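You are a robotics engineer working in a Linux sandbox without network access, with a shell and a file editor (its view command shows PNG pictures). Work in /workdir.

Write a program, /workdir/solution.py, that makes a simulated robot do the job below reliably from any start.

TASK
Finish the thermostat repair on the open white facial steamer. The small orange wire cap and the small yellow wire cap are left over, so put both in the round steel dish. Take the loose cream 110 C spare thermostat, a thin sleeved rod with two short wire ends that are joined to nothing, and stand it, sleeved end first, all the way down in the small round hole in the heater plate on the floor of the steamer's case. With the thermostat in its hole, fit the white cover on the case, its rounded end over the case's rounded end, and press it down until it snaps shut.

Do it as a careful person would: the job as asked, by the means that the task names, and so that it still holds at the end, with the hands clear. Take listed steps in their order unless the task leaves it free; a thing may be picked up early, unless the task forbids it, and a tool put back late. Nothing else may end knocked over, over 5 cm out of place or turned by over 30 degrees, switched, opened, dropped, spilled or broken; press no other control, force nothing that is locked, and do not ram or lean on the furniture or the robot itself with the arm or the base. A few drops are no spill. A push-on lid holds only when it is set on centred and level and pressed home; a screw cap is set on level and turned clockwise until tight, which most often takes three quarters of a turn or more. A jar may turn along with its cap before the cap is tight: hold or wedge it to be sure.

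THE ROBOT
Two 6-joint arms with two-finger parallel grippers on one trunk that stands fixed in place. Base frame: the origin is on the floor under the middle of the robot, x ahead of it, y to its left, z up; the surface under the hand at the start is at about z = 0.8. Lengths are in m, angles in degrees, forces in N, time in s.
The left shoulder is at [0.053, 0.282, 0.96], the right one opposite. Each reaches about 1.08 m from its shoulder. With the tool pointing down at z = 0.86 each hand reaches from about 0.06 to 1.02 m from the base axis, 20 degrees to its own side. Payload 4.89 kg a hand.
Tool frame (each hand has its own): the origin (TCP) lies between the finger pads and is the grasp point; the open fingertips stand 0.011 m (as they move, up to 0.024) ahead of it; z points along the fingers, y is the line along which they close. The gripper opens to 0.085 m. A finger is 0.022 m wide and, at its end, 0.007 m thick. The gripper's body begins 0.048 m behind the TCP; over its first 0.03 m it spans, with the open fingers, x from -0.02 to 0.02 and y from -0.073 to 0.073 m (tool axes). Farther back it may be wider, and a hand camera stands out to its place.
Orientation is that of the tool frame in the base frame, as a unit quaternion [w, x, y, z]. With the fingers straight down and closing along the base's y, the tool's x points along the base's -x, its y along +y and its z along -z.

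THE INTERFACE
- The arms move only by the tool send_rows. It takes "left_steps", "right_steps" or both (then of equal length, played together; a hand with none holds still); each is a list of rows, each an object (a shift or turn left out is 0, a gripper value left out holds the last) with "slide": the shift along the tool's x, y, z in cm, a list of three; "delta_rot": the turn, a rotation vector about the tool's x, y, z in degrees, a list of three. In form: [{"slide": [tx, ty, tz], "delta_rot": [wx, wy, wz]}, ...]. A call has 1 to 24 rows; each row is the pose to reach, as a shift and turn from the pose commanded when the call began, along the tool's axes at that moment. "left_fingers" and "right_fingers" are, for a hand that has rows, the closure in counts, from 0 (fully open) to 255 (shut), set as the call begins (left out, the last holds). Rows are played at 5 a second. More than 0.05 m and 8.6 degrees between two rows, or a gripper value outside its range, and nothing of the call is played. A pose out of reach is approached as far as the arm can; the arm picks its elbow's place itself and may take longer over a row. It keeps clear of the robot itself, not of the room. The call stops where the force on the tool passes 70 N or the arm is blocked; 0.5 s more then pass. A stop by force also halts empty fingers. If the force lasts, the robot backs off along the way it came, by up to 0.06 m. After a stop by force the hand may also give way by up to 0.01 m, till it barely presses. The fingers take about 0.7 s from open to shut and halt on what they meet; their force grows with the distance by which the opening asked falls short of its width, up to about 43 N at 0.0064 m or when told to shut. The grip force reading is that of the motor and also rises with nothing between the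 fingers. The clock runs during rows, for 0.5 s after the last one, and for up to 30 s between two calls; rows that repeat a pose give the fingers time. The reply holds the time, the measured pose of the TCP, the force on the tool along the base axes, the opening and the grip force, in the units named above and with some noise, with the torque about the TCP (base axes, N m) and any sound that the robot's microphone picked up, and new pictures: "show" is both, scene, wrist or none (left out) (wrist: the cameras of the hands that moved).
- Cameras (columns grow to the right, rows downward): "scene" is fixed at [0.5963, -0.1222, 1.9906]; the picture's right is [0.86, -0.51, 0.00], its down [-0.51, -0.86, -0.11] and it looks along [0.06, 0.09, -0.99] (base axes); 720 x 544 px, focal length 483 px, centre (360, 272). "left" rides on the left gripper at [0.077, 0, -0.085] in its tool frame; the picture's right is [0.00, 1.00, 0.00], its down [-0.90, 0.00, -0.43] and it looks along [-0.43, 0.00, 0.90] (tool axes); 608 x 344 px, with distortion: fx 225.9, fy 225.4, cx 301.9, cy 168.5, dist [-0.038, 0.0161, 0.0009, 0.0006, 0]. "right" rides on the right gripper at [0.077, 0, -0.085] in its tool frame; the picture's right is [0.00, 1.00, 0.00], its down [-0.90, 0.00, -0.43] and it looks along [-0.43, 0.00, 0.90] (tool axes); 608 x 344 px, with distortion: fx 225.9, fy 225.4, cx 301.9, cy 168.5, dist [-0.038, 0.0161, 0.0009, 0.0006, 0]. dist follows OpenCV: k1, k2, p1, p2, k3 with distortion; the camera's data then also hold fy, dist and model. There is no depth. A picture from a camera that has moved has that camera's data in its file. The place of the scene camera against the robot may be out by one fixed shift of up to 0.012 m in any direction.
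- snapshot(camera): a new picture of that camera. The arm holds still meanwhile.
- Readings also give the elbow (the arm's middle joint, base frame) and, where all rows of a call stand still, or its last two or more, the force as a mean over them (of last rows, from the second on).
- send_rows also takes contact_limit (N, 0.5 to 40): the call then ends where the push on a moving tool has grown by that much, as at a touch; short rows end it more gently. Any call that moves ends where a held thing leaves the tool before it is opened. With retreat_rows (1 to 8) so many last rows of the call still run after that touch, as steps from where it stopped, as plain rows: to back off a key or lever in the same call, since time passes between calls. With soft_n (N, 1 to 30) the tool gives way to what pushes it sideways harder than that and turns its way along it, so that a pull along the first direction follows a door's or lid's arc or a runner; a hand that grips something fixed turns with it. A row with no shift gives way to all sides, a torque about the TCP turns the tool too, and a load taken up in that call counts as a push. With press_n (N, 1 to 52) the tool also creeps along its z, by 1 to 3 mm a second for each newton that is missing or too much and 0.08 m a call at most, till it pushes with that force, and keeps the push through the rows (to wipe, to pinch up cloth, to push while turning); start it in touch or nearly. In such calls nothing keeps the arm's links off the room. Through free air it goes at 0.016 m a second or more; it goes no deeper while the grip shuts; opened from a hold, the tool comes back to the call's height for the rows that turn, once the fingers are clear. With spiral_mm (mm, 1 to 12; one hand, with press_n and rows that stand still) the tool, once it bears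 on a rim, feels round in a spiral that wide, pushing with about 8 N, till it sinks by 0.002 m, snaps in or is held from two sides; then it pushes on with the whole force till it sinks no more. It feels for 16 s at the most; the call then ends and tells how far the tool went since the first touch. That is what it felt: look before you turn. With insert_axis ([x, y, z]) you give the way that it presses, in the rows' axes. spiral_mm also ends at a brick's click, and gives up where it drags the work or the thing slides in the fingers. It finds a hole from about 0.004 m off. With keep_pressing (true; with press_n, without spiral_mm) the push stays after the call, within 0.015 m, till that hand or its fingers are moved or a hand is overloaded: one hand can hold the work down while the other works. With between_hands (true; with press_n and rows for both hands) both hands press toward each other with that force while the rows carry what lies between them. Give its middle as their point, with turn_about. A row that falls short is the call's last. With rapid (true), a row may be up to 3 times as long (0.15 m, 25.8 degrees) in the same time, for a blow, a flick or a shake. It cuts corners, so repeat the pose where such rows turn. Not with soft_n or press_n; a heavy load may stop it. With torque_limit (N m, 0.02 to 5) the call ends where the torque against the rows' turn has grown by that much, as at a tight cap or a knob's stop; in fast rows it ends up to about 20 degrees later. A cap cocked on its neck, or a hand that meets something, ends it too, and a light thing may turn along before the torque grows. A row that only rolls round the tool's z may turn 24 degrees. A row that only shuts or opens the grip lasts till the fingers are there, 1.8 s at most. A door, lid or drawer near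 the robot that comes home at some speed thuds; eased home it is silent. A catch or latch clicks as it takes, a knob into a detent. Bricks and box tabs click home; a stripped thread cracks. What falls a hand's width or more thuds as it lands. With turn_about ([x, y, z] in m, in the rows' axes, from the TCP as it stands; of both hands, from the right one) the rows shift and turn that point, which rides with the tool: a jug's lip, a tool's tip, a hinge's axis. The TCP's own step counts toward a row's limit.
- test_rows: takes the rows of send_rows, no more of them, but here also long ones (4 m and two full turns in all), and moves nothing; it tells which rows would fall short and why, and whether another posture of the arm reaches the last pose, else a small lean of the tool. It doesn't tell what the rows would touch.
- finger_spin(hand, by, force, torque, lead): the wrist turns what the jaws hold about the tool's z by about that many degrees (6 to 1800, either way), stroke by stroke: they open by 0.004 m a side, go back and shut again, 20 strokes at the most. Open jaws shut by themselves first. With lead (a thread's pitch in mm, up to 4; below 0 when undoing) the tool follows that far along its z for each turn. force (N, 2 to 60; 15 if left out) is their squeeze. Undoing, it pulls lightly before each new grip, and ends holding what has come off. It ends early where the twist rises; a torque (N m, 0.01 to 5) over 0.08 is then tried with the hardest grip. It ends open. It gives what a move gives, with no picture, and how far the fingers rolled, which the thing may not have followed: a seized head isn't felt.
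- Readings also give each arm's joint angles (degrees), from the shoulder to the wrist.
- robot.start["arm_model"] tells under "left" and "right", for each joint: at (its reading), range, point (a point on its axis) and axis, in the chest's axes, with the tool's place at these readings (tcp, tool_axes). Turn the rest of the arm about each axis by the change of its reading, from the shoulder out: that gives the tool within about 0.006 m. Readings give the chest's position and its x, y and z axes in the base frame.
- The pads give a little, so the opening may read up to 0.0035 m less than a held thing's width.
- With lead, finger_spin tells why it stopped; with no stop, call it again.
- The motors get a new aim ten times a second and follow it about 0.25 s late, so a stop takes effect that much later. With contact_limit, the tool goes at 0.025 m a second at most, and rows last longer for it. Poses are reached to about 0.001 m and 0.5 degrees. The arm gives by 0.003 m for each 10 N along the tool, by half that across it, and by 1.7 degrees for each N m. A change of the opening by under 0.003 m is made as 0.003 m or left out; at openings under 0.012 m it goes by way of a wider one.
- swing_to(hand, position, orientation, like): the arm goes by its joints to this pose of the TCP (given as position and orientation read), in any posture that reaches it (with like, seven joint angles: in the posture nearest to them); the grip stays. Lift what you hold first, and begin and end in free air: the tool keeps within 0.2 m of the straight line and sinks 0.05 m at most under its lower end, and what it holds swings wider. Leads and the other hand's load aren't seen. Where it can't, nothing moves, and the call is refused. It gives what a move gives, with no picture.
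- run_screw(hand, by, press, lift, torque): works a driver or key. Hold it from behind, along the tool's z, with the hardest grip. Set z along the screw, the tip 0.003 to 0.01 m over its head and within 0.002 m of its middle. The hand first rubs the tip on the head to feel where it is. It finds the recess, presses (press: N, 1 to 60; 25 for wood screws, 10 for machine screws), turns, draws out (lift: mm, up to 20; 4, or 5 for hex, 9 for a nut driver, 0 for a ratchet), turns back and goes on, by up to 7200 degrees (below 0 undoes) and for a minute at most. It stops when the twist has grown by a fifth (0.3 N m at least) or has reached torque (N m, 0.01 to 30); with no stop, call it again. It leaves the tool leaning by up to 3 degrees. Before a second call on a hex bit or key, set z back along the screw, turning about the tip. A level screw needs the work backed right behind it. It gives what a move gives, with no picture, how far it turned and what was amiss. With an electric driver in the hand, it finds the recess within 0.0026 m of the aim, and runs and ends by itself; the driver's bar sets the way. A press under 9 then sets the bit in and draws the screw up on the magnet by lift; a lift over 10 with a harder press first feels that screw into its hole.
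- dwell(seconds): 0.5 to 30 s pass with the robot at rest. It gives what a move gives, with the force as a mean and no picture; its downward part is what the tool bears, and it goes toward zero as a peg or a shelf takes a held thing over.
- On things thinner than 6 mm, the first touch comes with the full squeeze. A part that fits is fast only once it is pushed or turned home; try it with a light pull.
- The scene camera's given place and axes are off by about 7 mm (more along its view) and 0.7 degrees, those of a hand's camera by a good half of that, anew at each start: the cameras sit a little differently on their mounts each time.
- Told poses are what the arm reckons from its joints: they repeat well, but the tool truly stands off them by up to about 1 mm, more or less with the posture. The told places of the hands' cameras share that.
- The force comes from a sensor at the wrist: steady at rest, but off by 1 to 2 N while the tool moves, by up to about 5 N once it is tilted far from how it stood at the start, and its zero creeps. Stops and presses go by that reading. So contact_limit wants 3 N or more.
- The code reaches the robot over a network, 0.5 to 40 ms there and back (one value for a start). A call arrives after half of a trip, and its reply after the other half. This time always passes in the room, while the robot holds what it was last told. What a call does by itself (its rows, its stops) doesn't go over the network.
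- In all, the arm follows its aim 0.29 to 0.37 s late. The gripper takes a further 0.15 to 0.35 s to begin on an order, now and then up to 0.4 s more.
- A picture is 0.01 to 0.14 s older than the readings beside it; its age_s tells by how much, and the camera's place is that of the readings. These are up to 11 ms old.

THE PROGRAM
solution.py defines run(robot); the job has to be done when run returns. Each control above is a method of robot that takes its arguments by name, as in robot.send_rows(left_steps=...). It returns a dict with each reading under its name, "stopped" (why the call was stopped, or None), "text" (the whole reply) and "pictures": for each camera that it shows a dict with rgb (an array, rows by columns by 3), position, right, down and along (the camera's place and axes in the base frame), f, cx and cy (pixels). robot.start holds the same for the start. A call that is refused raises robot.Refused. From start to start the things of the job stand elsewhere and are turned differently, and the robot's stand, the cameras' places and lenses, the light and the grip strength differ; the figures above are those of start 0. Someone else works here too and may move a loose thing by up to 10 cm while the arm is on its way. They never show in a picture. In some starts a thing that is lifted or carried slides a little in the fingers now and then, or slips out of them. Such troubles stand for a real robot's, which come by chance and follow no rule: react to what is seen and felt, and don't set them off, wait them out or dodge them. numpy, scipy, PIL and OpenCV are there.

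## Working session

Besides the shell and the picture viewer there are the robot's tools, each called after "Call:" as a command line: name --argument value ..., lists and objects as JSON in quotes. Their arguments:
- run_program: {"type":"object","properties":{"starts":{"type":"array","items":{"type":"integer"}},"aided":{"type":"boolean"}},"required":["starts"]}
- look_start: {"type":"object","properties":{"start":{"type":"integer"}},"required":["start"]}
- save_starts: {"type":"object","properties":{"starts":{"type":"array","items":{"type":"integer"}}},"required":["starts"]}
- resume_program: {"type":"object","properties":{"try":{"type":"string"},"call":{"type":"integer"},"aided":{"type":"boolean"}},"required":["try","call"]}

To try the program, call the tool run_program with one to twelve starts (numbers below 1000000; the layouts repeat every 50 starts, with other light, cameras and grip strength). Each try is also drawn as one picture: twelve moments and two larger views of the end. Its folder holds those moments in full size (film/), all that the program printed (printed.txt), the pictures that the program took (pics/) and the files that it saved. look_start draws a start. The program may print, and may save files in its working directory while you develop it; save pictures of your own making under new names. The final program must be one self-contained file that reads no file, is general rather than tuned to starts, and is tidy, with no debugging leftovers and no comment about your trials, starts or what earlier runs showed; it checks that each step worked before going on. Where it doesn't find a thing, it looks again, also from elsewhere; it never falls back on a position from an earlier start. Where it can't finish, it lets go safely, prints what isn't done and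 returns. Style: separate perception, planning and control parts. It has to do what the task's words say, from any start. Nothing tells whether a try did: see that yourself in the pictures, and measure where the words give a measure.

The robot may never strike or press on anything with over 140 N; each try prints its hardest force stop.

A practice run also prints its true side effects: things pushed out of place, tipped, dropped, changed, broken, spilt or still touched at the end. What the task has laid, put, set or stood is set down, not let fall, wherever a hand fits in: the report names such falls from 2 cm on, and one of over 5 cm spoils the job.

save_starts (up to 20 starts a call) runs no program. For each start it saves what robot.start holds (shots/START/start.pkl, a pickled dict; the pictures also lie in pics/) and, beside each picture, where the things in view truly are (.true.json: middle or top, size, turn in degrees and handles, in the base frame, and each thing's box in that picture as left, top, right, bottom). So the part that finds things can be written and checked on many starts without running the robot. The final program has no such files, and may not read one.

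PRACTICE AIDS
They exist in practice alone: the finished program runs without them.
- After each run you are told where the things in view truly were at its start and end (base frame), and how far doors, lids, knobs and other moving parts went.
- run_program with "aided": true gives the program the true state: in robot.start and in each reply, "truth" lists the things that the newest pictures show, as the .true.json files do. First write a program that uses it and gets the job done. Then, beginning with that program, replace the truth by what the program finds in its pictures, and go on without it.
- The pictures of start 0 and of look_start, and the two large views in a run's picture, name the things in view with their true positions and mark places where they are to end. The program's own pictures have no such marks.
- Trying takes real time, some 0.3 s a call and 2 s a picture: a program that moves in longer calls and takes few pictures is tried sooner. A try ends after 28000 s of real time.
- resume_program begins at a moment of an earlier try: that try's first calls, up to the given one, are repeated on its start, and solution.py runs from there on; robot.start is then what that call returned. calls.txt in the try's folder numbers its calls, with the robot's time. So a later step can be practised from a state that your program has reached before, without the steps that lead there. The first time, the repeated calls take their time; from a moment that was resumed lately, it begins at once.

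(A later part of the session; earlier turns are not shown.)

```bash
cd /workdir && ls && ls runs | tail -8 && cat build.sh && wc -l src/*.py
```

```text
build.sh
dev
pics
runs
shots
solution.py
src
start0
view
030_start4
031_start0
031_start1
031_start2
031_start26
031_start4
031_start48
032_start4
#!/bin/sh
cd /workdir; cat src/*.py > dev/sol.py; cat dev/sol.py dev/trace.py $1 > solution.py
  114 src/0_head.py
   84 src/1_shapes.py
  120 src/2a_camera.py
  105 src/2b_outline.py
  139 src/2c_small.py
   67 src/2d_things.py
  231 src/3_planning.py
  177 src/4_control.py
  334 src/5_job.py
 1371 total
```

```bash
cd /workdir && cat src/0_head.py src/1_shapes.py src/2a_camera.py
```

```text
"""Finish the thermostat repair on the facial steamer.

The wire caps go into the steel dish, the spare thermostat into the heater hole, and the
cover onto the case.  Parts: geometry, the known shapes, perception, planning, control, job.
Lengths are in metres and angles in degrees, in the robot's base frame.
"""
import itertools
from dataclasses import dataclass, replace

import cv2
import numpy as np
from scipy.optimize import least_squares
from scipy.spatial.transform import Rotation


class Trouble(Exception):
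    """A step did not work out; the message says what was seen or felt."""


# ---------------------------------------------------------------------------------------
# Geometry
# ---------------------------------------------------------------------------------------

UP = np.array([0.0, 0.0, 1.0])
FINGERS_DOWN = np.diag([-1.0, 1.0, -1.0])


def unit(vector):
    return vector / np.linalg.norm(vector, axis=-1, keepdims=True)


def wrap(angle):
    return (angle + 180.0) % 360.0 - 180.0


def bearing(vector):
    return np.degrees(np.arctan2(vector[1], vector[0]))


def direction(heading):
    return np.array([np.cos(np.radians(heading)), np.sin(np.radians(heading)), 0.0])


def rotation(vector):
    return Rotation.from_rotvec(vector, degrees=True).as_matrix()


def rotation_vector(matrix):
    return Rotation.from_matrix(matrix).as_rotvec(degrees=True)


def swing(start, end):
    """The rotation vector of the shortest turn from one direction to another."""
    axis = np.cross(start, end)
    sine = np.linalg.norm(axis)
    return axis * np.degrees(np.arctan2(sine, start @ end)) / max(sine, 1e-12)


def downward(heading, lean=0.0, toward=None):
    """Tool axes with the fingers down and the camera facing `heading`.

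    The fingers are then leaned to point toward `toward`, which is the heading if left out.
    """
    toward = heading if toward is None else toward
    return rotation(lean * direction(toward - 90)) @ rotation(heading * UP) @ FINGERS_DOWN


def robust_fit(misses, start, spread, noise):
    """The values, expected within `spread` of zero, for which most misses are within noise."""
    def residuals(values):
        miss = misses(values) / noise
        return np.append(np.sign(miss) * np.sqrt(np.log1p(miss ** 2)), values / spread)

    return least_squares(residuals, start, x_scale=spread).x


@dataclass(frozen=True)
class Pose:
    """A frame: its origin and its axes as the columns of a matrix."""
    origin: np.ndarray
    axes: np.ndarray

    @staticmethod
    def level(origin, heading):
        return Pose(np.asarray(origin, float), rotation(heading * UP))

    @staticmethod
    def placing(local, point, axes):
        """The frame with these axes that has its point `local` at `point`."""
        return Pose(point - axes @ np.asarray(local, float), axes)

    @property
    def heading(self):
        return bearing(self.axes[:, 0])

    def world(self, local):
        return self.origin + np.asarray(local, float) @ self.axes.T

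    def local(self, point):
        return (np.asarray(point, float) - self.origin) @ self.axes

    def shifted(self, shift):
        return Pose(self.origin + shift, self.axes)

    def at_height(self, z):
        return self.shifted((z - self.origin[2]) * UP)

    def inverse(self):
        return Pose(-self.origin @ self.axes, self.axes.T)

    def __matmul__(self, other):
        return Pose(self.world(other.origin), self.axes @ other.axes)


# ---------------------------------------------------------------------------------------
# The shapes of the things
# ---------------------------------------------------------------------------------------

@dataclass(frozen=True, eq=False)
class Shape:
    """A level outline with its outward normals, and the wall above it as (scale, height)."""
    points: np.ndarray
    normals: np.ndarray
    wall: np.ndarray

    @staticmethod
    def from_edges(edges, wall=((1.0, 0.0),), spacing=0.004):
        """Builds it of polygonal lines on the side y > 0, from +x to -x, and their mirror."""
        points, normals = [], []
        for start, end in (pair for edge in edges for pair in itertools.pairwise(np.array(edge))):
            count = max(1, round(np.linalg.norm(end - start) / spacing))
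            along = unit(end - start)
            points += [[*(start + (end - start) * (k + 0.5) / count), 0] for k in range(count)]
            normals += [[along[1], -along[0], 0]] * count
        mirrored = [np.vstack([half, np.multiply(half, [1, -1, 1])]) for half in (points, normals)]
        return Shape(*mirrored, np.array(wall))

    @staticmethod
    def circle(radius):
        return Shape.from_edges([[radius * direction(a)[:2] for a in range(0, 181, 5)]])

    def silhouette(self, eye):
        """For each point of the outline, the point of its wall that stands out farthest."""
        scale, height = self.wall.T
        levels = self.points[:, None] * scale[:, None] + UP * height[:, None]
        outward = np.sum((levels - eye) * self.normals[:, None], axis=2) / (eye[2] - height)
        return levels[np.arange(len(levels)), np.argmax(outward, axis=1)]


@dataclass(frozen=True)
class Rod:
    """A small cylinder with the ranges of its hue, saturation and brightness."""
    name: str
    length: float
    width: float
    hue: tuple
    saturation: tuple
    brightness: float


BENCH_Z = 0.80

# The frames of the case and the cover have x toward the rounded nose.  The case's is in the
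# plane of its rim, the cover's in that of its lower edge, just over the other when it is on.
RIM = Shape.from_edges((
    ((0.1066, 0.0089), (0.1056, 0.0160), (0.1037, 0.0257), (0.0997, 0.0344), (0.0942, 0.0426),
     (0.0872, 0.0490), (0.0798, 0.0533), (0.0729, 0.0567), (0.0201, 0.0668), (-0.1019, 0.0889)),
    ((-0.1135, 0.0560), (-0.1125, 0.0400), (-0.1117, 0.0200), (-0.1117, 0.0))))
RIM_Z = 0.945
COVER = Shape.from_edges((
    ((0.1085, 0.0083), (0.1076, 0.0153), (0.1056, 0.0256), (0.1024, 0.0334), (0.0976, 0.0412),
     (0.0921, 0.0477), (0.0852, 0.0521), (0.0754, 0.0574), (0.0245, 0.0678), (-0.0976, 0.0893)),
    ((-0.1097, 0.0570), (-0.1088, 0.0410), (-0.1082, 0.0200), (-0.1083, 0.0))),
    wall=((1.0, 0.0), (0.993, 0.008), (0.943, 0.016), (0.85, 0.020)))
COVER_FEET = 0.009          # below its lower edge
COVER_TOP = 0.0215
SEAT = Pose.level([0.0, 0.0, 0.002], 0)

DISH_RADIUS = 0.075
DISH = Shape.circle(DISH_RADIUS)
DISH_RIM_Z = 0.842
DISH_FLOOR_Z = 0.814

CAP = Rod("wire cap", 0.030, 0.009,                     # orange or yellow
          hue=(18, 65), saturation=(0.5, 1), brightness=0.35)
THERMOSTAT = Rod("spare thermostat", 0.034, 0.007,      # the size is that of its sleeve
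                 hue=(30, 85), saturation=(0, 0.36), brightness=0.55)
THERMOSTAT_TIP = 0.006                                  # the bare metal beyond the sleeve

HOLE = np.array([0.0166, -0.028, -0.094])       # its mouth, in the case's frame
HOLE_RADIUS = 0.005
HOLE_DEPTH = 0.032


# Boxes round the case with its controls and round the nozzle, in the case's frame.
STEAMER = np.array([[[-0.115, -0.115, -0.2], [0.112, 0.115, 0.0]],
                    [[-0.350, -0.035, -0.2], [-0.110, 0.035, -0.02]]])

# ---------------------------------------------------------------------------------------
# Perception: cameras
# ---------------------------------------------------------------------------------------

OPEN_FINGER = np.array([[0.0, 1.0], [0.22, 0.70], [0.30, 0.56], [0.40, 0.56], [0.40, 0.70],
                        [0.34, 0.88], [0.5, 0.88], [0.5, 1.0]])     # as shares of the picture


def free_of_gripper(shape, opening):
    """A mask of the pixels in which a hand camera does not see its own gripper."""
    height, width = shape
    free = np.ones(shape, np.uint8)
    if opening < 0.08:
        free[int(0.56 * height):] = 0
    for finger in (OPEN_FINGER, OPEN_FINGER * [-1, 1] + [1, 0]):
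        cv2.fillPoly(free, [np.int32(finger * [width, height])], 0)
    return free


@dataclass(frozen=True, eq=False)
class View:
    """A picture with its camera, whose axes are the picture's right, down and along."""
    rgb: np.ndarray
    free: np.ndarray
    camera: Pose
    lens: np.ndarray
    distortion: np.ndarray

    @staticmethod
    def from_picture(picture, opening):
        u, _, v = np.linalg.svd(np.column_stack([picture[k] for k in ("right", "down", "along")]))
        lens = np.array([[picture["f"], 0, picture["cx"]],
                         [0, picture.get("fy", picture["f"]), picture["cy"]], [0, 0, 1]], float)
        rgb = np.ascontiguousarray(picture["rgb"])
        return View(rgb, free_of_gripper(rgb.shape[:2], opening),
                    Pose(np.array(picture["position"], float), u @ v), lens,
                    np.array(picture.get("dist", np.zeros(5)), float))

    def corrected(self, mount, gains):
        """The view with its camera shifted and turned on its mount, and its colours balanced."""
        unclipped = np.clip((255.0 - self.rgb.max(axis=2, keepdims=True)) / 20, 0, 1)
        balanced = self.rgb * (1 + (gains - 1) * unclipped)
        return replace(self, camera=self.camera @ Pose(mount[:3], rotation(mount[3:])),
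                       rgb=np.uint8(np.clip(balanced + 0.5, 0, 255)))

    def project(self, points):
        local = self.camera.local(points)
        depth = np.maximum(local[..., 2], 1e-6)
        x, y = np.clip(local[..., 0] / depth, -3, 3), np.clip(local[..., 1] / depth, -3, 3)
        k1, k2, p1, p2, k3 = self.distortion
        r2 = x * x + y * y
        radial = 1 + r2 * (k1 + r2 * (k2 + r2 * k3))
        bent = np.stack([x * radial + 2 * p1 * x * y + p2 * (r2 + 2 * x * x),
                         y * radial + 2 * p2 * x * y + p1 * (r2 + 2 * y * y)], axis=-1)
        return bent * np.diag(self.lens)[:2] + self.lens[:2, 2]

    def local_rays(self, pixels):
        pixels = np.asarray(pixels, float).reshape(-1, 1, 2)
        flat = cv2.undistortPointsIter(pixels, self.lens, self.distortion, None, None,
                                       (3, 30, 1e-9)).reshape(-1, 2)
        return unit(np.column_stack([flat, np.ones(len(flat))]))

    def sample(self, points):
        """The colours at a two-dimensional array of points, and which of them are in sight."""
        pixels = self.project(points).astype(np.float32)
        colours = cv2.remap(self.rgb.astype(np.float32), pixels, None, cv2.INTER_CUBIC,
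                            borderMode=cv2.BORDER_REPLICATE)
        seen = cv2.remap(self.free, pixels, None, cv2.INTER_NEAREST) > 0
        return np.clip(colours, 0, 255), seen


def matched_rays(views):
    """Pairs of view numbers, and of rays in camera axes, that show the same spot."""
    sift = cv2.SIFT_create(nfeatures=1500, contrastThreshold=0.01)
    features = {}
    for number, view in enumerate(views):
        grey = cv2.cvtColor(view.rgb, cv2.COLOR_RGB2GRAY) / 255.0
        spots, descriptors = sift.detectAndCompute(np.uint8(255 * grey ** 0.6), view.free)
        if len(spots) > 2:
            features[number] = view.local_rays([spot.pt for spot in spots]), descriptors
    numbers, rays = [], []
    for i, j in itertools.combinations(features, 2):
        for best, second in cv2.BFMatcher().knnMatch(features[i][1], features[j][1], k=2):
            if best.distance < 0.75 * second.distance:
                numbers.append((i, j))
                rays.append((features[i][0][best.queryIdx], features[j][0][best.trainIdx]))
    return np.array(numbers), np.array(rays)


def calibrate_mount(views):
    """The shift and turn of a hand camera on its mount that make its views agree."""
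    numbers, rays = matched_rays(views)
    if len(numbers) < 200:
        raise Trouble("the hand camera's pictures have too little in common to calibrate it")
    origins = np.array([view.camera.origin for view in views])
    axes = np.array([view.camera.axes for view in views])
    spread = np.repeat([0.004, 0.4], 3)

    def misses(mount, chosen):
        pairs = numbers[chosen]
        a, b = np.einsum("nkij,nkj->kni", (axes @ rotation(mount[3:]))[pairs], rays[chosen])
        baseline = np.diff((origins + axes @ mount[:3])[pairs], axis=1)[:, 0]
        scale = np.sqrt(np.sum(np.cross(baseline, a) ** 2 + np.cross(baseline, b) ** 2, axis=1))
        return views[0].lens[0, 0] * np.sum(np.cross(a, b) * baseline, axis=1) / (scale + 1e-9)

    mount = np.zeros(6)
    for limit in (12.0, 5.0, 2.0, 1.2, 1.0):
        chosen = np.abs(misses(mount, slice(None))) < limit
        mount = robust_fit(lambda trial: misses(trial, chosen), mount, spread, 0.5 * limit)
    return mount


def calibrate_colours(views):
    """The gains that make the darker greys of the views neutral."""
    pixels = np.vstack([view.rgb[view.free > 0][::11] for view in views]).astype(float)
    bright, dim = pixels.max(axis=1), pixels.min(axis=1)
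    greys = pixels[(dim > 0.65 * bright) & (bright > 25) & (bright < 140)]
    return 1 / np.median(greys / greys.mean(axis=1, keepdims=True), axis=0)
```

```bash
cd /workdir && cat src/3_planning.py src/4_control.py
```

```text
# ---------------------------------------------------------------------------------------
# Planning: arms and routes
# ---------------------------------------------------------------------------------------

# Places in the tool frame.
CAMERA = np.array([0.077, 0.0, -0.085])
SIGHT = np.array([-0.21, 0.0, 0.98])        # the line of sight that the fingers leave most free
FINGERTIPS = 0.024                          # ahead of the TCP, when the fingers are nearly shut
WRIST = np.array([0.0, 0.0, -0.30])
HAND = np.array([[x, side * y, z] for side in (-1, 1) for x, y, z in (
    (0.0, 0.02, FINGERTIPS), (0.0, 0.05, 0.01), (0.0, 0.073, -0.05), (0.10, 0.03, -0.07))])

FULL_OPENING = 0.085
LOW_TRAVEL_Z = 0.89
LAMP_Z = 1.20       # behind the steamer a lamp hangs over the bench, down to about this height


def finger_counts(opening):
    return int(round(np.interp(opening, [0, 0.0059, 0.0149, 0.0285, FULL_OPENING],
                               [255, 235, 210, 170, 0])))


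@dataclass(frozen=True)
class Arm:
    """What is needed of an arm's build to keep its wrist within its range."""
    base: np.ndarray
    wrist_offset: float

    @staticmethod
    def from_model(model, chest):
        base = np.array(model["point"][0], float)
        offset = (np.array(model["tcp"]) - base) @ np.array(model["axis"][1])
        return Arm(base + chest, -np.sign(base[1]) * abs(offset))

    @property
    def side(self):
        return np.sign(self.base[1])

    @property
    def parking(self):
        return Pose(np.array([0.36, 0.56 * self.side, 1.15]), downward(0))

    def plane(self, point):
        """The heading of the arm's plane when its hand is at the point."""
        reach = (point - self.base)[:2]
        sine = np.clip(self.wrist_offset / np.linalg.norm(reach), -1, 1)
        return bearing(reach) - np.degrees(np.arcsin(sine))

    def _lean_and_heading(self, pose):
        lean = swing(-UP, pose.axes[:, 2])
        heading = bearing((rotation(lean).T @ pose.axes @ FINGERS_DOWN)[:, 0])
        plane = self.plane(pose.origin)
        return lean, plane + wrap(heading - plane)

    def line(self, start, end, step, turn=7.0):
        """Poses along a straight line, turning the way that the wrist's range allows."""
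        (lean0, heading0), (lean1, heading1) = map(self._lean_and_heading, (start, end))
        angle = np.hypot(np.linalg.norm(lean1 - lean0), heading1 - heading0)
        count = int(np.ceil(max(np.linalg.norm(end.origin - start.origin) / step, angle / turn, 1)))
        return [Pose(start.origin + t * (end.origin - start.origin),
                     rotation(lean0 + t * (lean1 - lean0))
                     @ downward(heading0 + t * (heading1 - heading0)))
                for t in np.arange(1, count + 1) / count]

    def path(self, waypoints, step, turn=7.0):
        return [pose for start, end in itertools.pairwise(waypoints)
                for pose in self.line(start, end, step, turn)]

    def postures(self, point, headings):
        """Tool axes for work at the point: upright first, then leaning to reach far or near."""
        plane = self.plane(point)
        outward = 1 if np.linalg.norm((point - self.base)[:2]) > 0.55 else -1
        return [downward(heading, outward * lean, plane)
                for lean in (0, 8, 16, 24, 32) for heading in headings]


@dataclass(frozen=True)
class Room:
    """What the hands keep clear of on their ways: the steamer, and the lamp behind it."""
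    case: Pose

    def _under_lamp(self, pose):
        """How far the wrist reaches in behind the steamer, and how far above the lamp's height."""
        wrist = pose.world(WRIST)
        return wrist[0] - (self.case.origin[0] + 0.135), wrist[2] - LAMP_Z

    def _hits_steamer(self, pose, body):
        points = self.case.local(pose.world(body))[:, None]
        return np.all((points > STEAMER[:, 0] - 0.02) & (points < STEAMER[:, 1] + 0.02), axis=2).any()

    def is_clear(self, pose, body):
        return not self._hits_steamer(pose, body) and min(self._under_lamp(pose)) < 0.03

    def _way_up(self, pose, z):
        """Waypoints up to the height, backing out from under the lamp where that is needed."""
        top = pose.at_height(z)
        behind, above = self._under_lamp(top)
        if min(behind, above) <= 0:
            return [pose, top]
        return [pose, pose.at_height(max(pose.origin[2], z - above)), top.shifted([-behind, 0, 0])]

    def routes(self, arm, start, goal, body):
        """Lists of waypoints to the goal: those round the steamer first, then one over it."""
        hang = -min((body @ pose.axes[2]).min() for pose in (start, goal))
        lowest = max(LOW_TRAVEL_Z, start.origin[2], goal.origin[2])
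        for z in (lowest, max(lowest, RIM_Z + 0.03 + hang)):
            out, back = self._way_up(start, z), self._way_up(goal, z)
            middle = arm.line(out[-1], back[-1], 0.01)
            nearest = min(middle, key=lambda pose: np.linalg.norm(pose.origin - self.case.origin))
            away = (nearest.origin - self.case.origin) * [1, 1, 0]
            detour = nearest.shifted(0.25 * direction(bearing(away)) - away)
            for between in ([], [detour]):
                waypoints = out + between + back[::-1]
                if not any(self._hits_steamer(pose, body) for pose in arm.path(waypoints[1:-1], 0.02)):
                    yield without_repeats(waypoints)[1:]


def without_repeats(poses):
    return poses[:1] + [b for a, b in itertools.pairwise(poses)
                        if not (np.allclose(a.origin, b.origin, atol=2e-4) and np.allclose(a.axes, b.axes))]


# ---------------------------------------------------------------------------------------
# Planning: where to look from and how to grip
# ---------------------------------------------------------------------------------------

def viewpoint(target, distance, axes):
    """The tool pose from which the hand's camera sees the target at that distance."""
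    return Pose.placing(CAMERA + distance * SIGHT, target, axes)


def viewpoints(arm, target, distance, heading=None):
    """Such poses in their order of preference."""
    heading = arm.plane(target) if heading is None else heading
    return [viewpoint(target, distance + farther, axes)
            for farther in (0.0, 0.08) for turn in (0, -45, 45, -90, 90)
            for axes in arm.postures(target, [heading + turn])]


def overview_poses(arm):
    """Poses from which the hand's camera sees its half of the bench."""
    return [Pose(np.array([x, y * arm.side, 1.16]), downward(heading * arm.side, lean))
            for x, y, heading, lean in ((0.40, 0.45, -40, -10), (0.42, 0.22, 0, 0),
                                        (0.42, 0.16, -85, -12), (0.60, 0.22, -30, 10),
                                        (0.62, 0.42, 0, 0))]


def ring_poses(arm, target):
    """Views of the target in many orientations, on which a camera can be calibrated."""
    plane = arm.plane(target)
    return [viewpoint(target, distance,
                      downward(plane + arm.side * heading, lean, plane + arm.side * toward))
            for heading, lean, toward, distance in (
                (-110, 0, 0, 0.26), (-110, 25, -110, 0.26), (-55, -12, -55, 0.24), (0, 25, 0, 0.26),
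                (0, -12, 0, 0.22), (55, 15, -40, 0.26), (110, 25, 110, 0.26), (110, 0, 0, 0.24),
                (160, 0, 0, 0.24))]


def cap_grasps(arm, cap):
    """Tool poses with the fingertips on either side of the cap."""
    plane = arm.plane(cap.origin)
    headings = sorted((cap.heading, cap.heading + 180), key=lambda h: abs(wrap(h - plane)))
    return [Pose.placing([0, 0, FINGERTIPS - CAP.width / 2], cap.origin, axes)
            for axes in arm.postures(cap.origin, headings)]


def dish_places(arm, dish, side):
    """Tool poses with the fingertips on the floor of the dish, to one side of its middle."""
    plane = arm.plane(dish.origin)
    spot = dish.at_height(DISH_FLOOR_Z).origin + side * 0.017 * direction(plane + 90)
    return [Pose.placing([0, 0, FINGERTIPS], spot, axes)
            for axes in arm.postures(spot, [plane, plane - 45, plane + 45])]


# The thermostat's frame in the hand that lifts it off the bench by its sleeve, and in the
# hand that then takes it over by its wires.
BY_SLEEVE = Pose(np.array([-0.010, 0.0, FINGERTIPS - 0.0032]), FINGERS_DOWN)
BY_WIRES = Pose(np.array([0.0065, 0.0, 0.049]), np.array([[0.0, 1, 0], [0, 0, -1], [-1, 0, 0]]))
TIP = np.array([-THERMOSTAT.length / 2 - THERMOSTAT_TIP, 0.0, 0.0])     # in its own frame


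def handover_poses(giver, dish):
    """The poses of giver and taker, leaning toward each other over a free part of the bench."""
    def room_from_dish(place):      # also behind the rod, as the giver's camera sees it
        return min(np.linalg.norm(place[:2] - [0, 0.08 * giver.side] - dish.origin[:2]), 0.18)

    place = max((np.array([0.40, y * giver.side, 0.93]) for y in (0.18, 0.26, 0.0)), key=room_from_dish)
    give = Pose(place, downward(-90 * giver.side, 45))
    take = Pose.placing(BY_WIRES.origin, give.world(BY_SLEEVE.origin), downward(0, 45, 90 * giver.side))
    return give, take


def lay_down_pose(arm, spot):
    """The tool pose in which a thermostat held by its wires lies as flat as it can at the spot."""
    return Pose.placing(BY_WIRES.world(TIP), spot, downward(90 * arm.side, -60))


def insertion_pose(case, rod):
    """The tool pose that has the rod, given in the tool frame, upright at the hole's mouth."""
    axes = downward(case.heading - 79)      # the hand fits between the wires this way round
    axes = rotation(swing(axes @ rod.axes[:, 0], UP)) @ axes
    return Pose.placing(rod.world(TIP), case.world(HOLE), axes)


def search_offsets():
    """Level shifts in rings round the aim, nearest first."""
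    return [radius * direction(360 * k / count)
            for radius, count in ((0.0, 1), (0.0025, 6), (0.005, 10)) for k in range(count)]


# The tool's frame in that of the cover, which is held by the catch at its nose, with the
# edges of the pads against its wall so that it cannot droop.
AT_CATCH = Pose(np.array([0.1184, 0.0, FINGERTIPS - COVER_FEET]), downward(180))


def beside_catch(cover):
    """The tool pose from which the open fingers slide in on either side of the catch."""
    return cover @ AT_CATCH.shifted([0.0055, 0, 0])


def cover_misfit(case, cover):
    """How far the cover's outline lies from its seat at most, seen from above."""
    return np.linalg.norm((cover.world(COVER.points) - case.world(COVER.points))[:, :2], axis=1).max()


def pressing_pose(case):
    """The tool pose with the shut fingertips on the middle of the seated cover."""
    middle = (case @ SEAT).world([-0.013, 0, COVER_TOP])
    return Pose.placing([0, 0, FINGERTIPS], middle, downward(case.heading - 90))


# ---------------------------------------------------------------------------------------
# Control
# ---------------------------------------------------------------------------------------

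ROWS_PER_CALL = 24


@dataclass(frozen=True)
class Load:
    """A held thing: its points in the tool frame, the range of its width, and a resting place."""
    name: str
    points: np.ndarray
    widths: tuple
    rest: Pose


class Hand:
    """One arm with its gripper and camera.  `aim` is the pose last commanded."""

    def __init__(self, robot, name, readings):
        self.robot, self.name, self.readings = robot, name, readings
        self.arm = Arm.from_model(robot.start["arm_model"][name], readings["chest position"])
        self.aim = self.pose
        self.mount, self.gains = np.zeros(6), np.ones(3)
        self.load = None
        self.heard_snap = False

    @property
    def pose(self):
        w, x, y, z = self.readings[self.name + "_orientation"]
        return Pose(np.array(self.readings[self.name + "_position"], float),
                    Rotation.from_quat([x, y, z, w]).as_matrix())

    @property
    def opening(self):
        return self.readings[self.name + "_gripper_width"]

    @property
    def body(self):
        return np.vstack([HAND, self.load.points]) if self.load else HAND

    def _rows(self, poses):
        return [{"slide": (100 * self.aim.local(pose.origin)).tolist(),
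                 "delta_rot": rotation_vector(self.aim.axes.T @ pose.axes).tolist()}
                for pose in poses]

    def _play(self, poses, opening=None, **options):
        """Plays the poses as rows, and gives the reply of the last call."""
        if opening is not None:
            options[self.name + "_fingers"] = finger_counts(opening)
        for first in range(0, len(poses), ROWS_PER_CALL):
            part = poses[first:first + ROWS_PER_CALL]
            try:
                reply = self.robot.send_rows(**{self.name + "_steps": self._rows(part)}, **options)
            except self.robot.Refused as refusal:
                raise Trouble(f"the {self.name} arm refused a move: {refusal}") from refusal
            self.readings.update(reply)
            self.heard_snap |= "snap" in str(reply.get("heard"))
            self.aim = self._reached(part) if reply["stopped"] else part[-1]
            self._check_load(reply)
            if reply["stopped"]:
                break
        return reply

    def _reached(self, poses):
        """Where the aim lies after a stop: on the way through the poses, nearest to the tool."""
        tool = self.pose
        return min(self.arm.path([self.aim, *poses], step=0.0003, turn=0.1),
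                   key=lambda pose: np.linalg.norm(pose.world(HAND) - tool.world(HAND)))

    def _check_load(self, reply):
        if self.load and self.opening < self.load.widths[0]:
            lost, self.load = self.load, None
            raise Trouble(f"the {lost.name} slipped out of the {self.name} hand")

    def can_follow(self, waypoints):
        poses = self.arm.path([self.aim, *waypoints], step=0.25, turn=45)
        try:
            reply = self.robot.test_rows(**{self.name + "_steps": self._rows(poses)})
        except self.robot.Refused:
            return False
        return not any("fall short" in key for key in reply)

    def move(self, goal, step=0.04, opening=None):
        """Goes straight to the pose through free air."""
        step = min(step, 0.025) if self.load else step
        for _ in range(3):
            reply = self._play(self.arm.line(self.aim, goal, step) + [goal], opening)
            if reply["stopped"]:
                self.aim = self.pose
                raise Trouble(f"the {self.name} hand was stopped: {reply['stopped']}")
            if np.linalg.norm(rotation_vector(self.pose.axes @ goal.axes.T)) > 1.0:
                self.aim = self.pose
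            elif np.linalg.norm(self.pose.origin - goal.origin) > 0.0013:
                self.aim = Pose(self.pose.origin, goal.axes)
            else:
                return
        raise Trouble(f"the {self.name} hand fell short of its goal")

    def settle(self, goal):
        """Goes to the pose; where the wrist sticks short of its heading, it comes at it anew."""
        for turn in (0.7, -0.7, 0.7, -0.7, 0.7):
            self.move(goal)
            if abs(wrap(self.pose.heading - goal.heading)) < 0.12:
                return
            self.move(Pose(goal.origin, rotation(turn * UP) @ goal.axes))
        self.move(goal)

    def travel(self, room, goals, above=0.0, opening=None):
        """Goes to the first of the goals that it can reach, or stops that far above it."""
        for goal in goals:
            hover = goal.shifted(above * UP)
            for route in room.routes(self.arm, self.aim, hover, self.body):
                if room.is_clear(hover, self.body) and self.can_follow([*route, goal]):
                    for waypoint in route:
                        self.move(waypoint, opening=opening)
                    return goal
        raise Trouble(f"the {self.name} hand has no way to its goal")

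    def park(self, room):
        """Goes out of the other hand's way.  Until the room is known, the hand is high above it."""
        goal = self.arm.parking
        if np.linalg.norm(self.aim.origin - goal.origin) > 0.01:
            routes = room.routes(self.arm, self.aim, goal, self.body) if room else ()
            for waypoint in next(iter(routes), [goal]):
                self.move(waypoint)

    def feel(self, shift, force=3.0):
        """Moves slowly by at most `shift`, and tells whether something was touched."""
        poses = self.arm.line(self.aim, self.aim.shifted(shift), step=0.004)
        return bool(self._play(poses, contact_limit=force)["stopped"])

    def nudge(self, shift):
        self.move(self.aim.shifted(shift), step=0.015)

    def press(self, force):
        self._play([self.aim] * 4, press_n=force)

    def grip(self, opening):
        """Sets the fingers, which lets go of any load, and gives the opening that they reach."""
        self.load = None
        self._play([self.aim], opening)
        return self.opening

    def take(self, load, squeeze=0.0):
        """Shuts the fingers, and checks by their opening that they hold the thing."""
        before = self.opening
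        if not load.widths[0] < self.grip(squeeze) < load.widths[1]:
            self.grip(before)
            raise Trouble(f"the {self.name} hand did not get hold of the {load.name}")
        self.load = load

    def let_go(self):
        self.grip(self.opening + 0.012)

    def look(self):
        reply = self.robot.snapshot(camera=self.name)
        self.readings.update(reply)
        view = View.from_picture(reply["pictures"][self.name], self.opening)
        return view.corrected(self.mount, self.gains)

    def look_from(self, poses):
        """Views from those of the poses, all high over the bench, that the arm can reach."""
        views = []
        for pose in poses:
            if self.can_follow([pose]):
                self.move(pose, opening=FULL_OPENING)
                views.append(self.look())
        return views

    def calibrate(self, views):
        """Calibrates the camera on its first views, and gives them corrected."""
        mount, gains = calibrate_mount(views), calibrate_colours(views)
        self.mount, self.gains = self.mount + mount, self.gains * gains
        return [view.corrected(mount, gains) for view in views]
```

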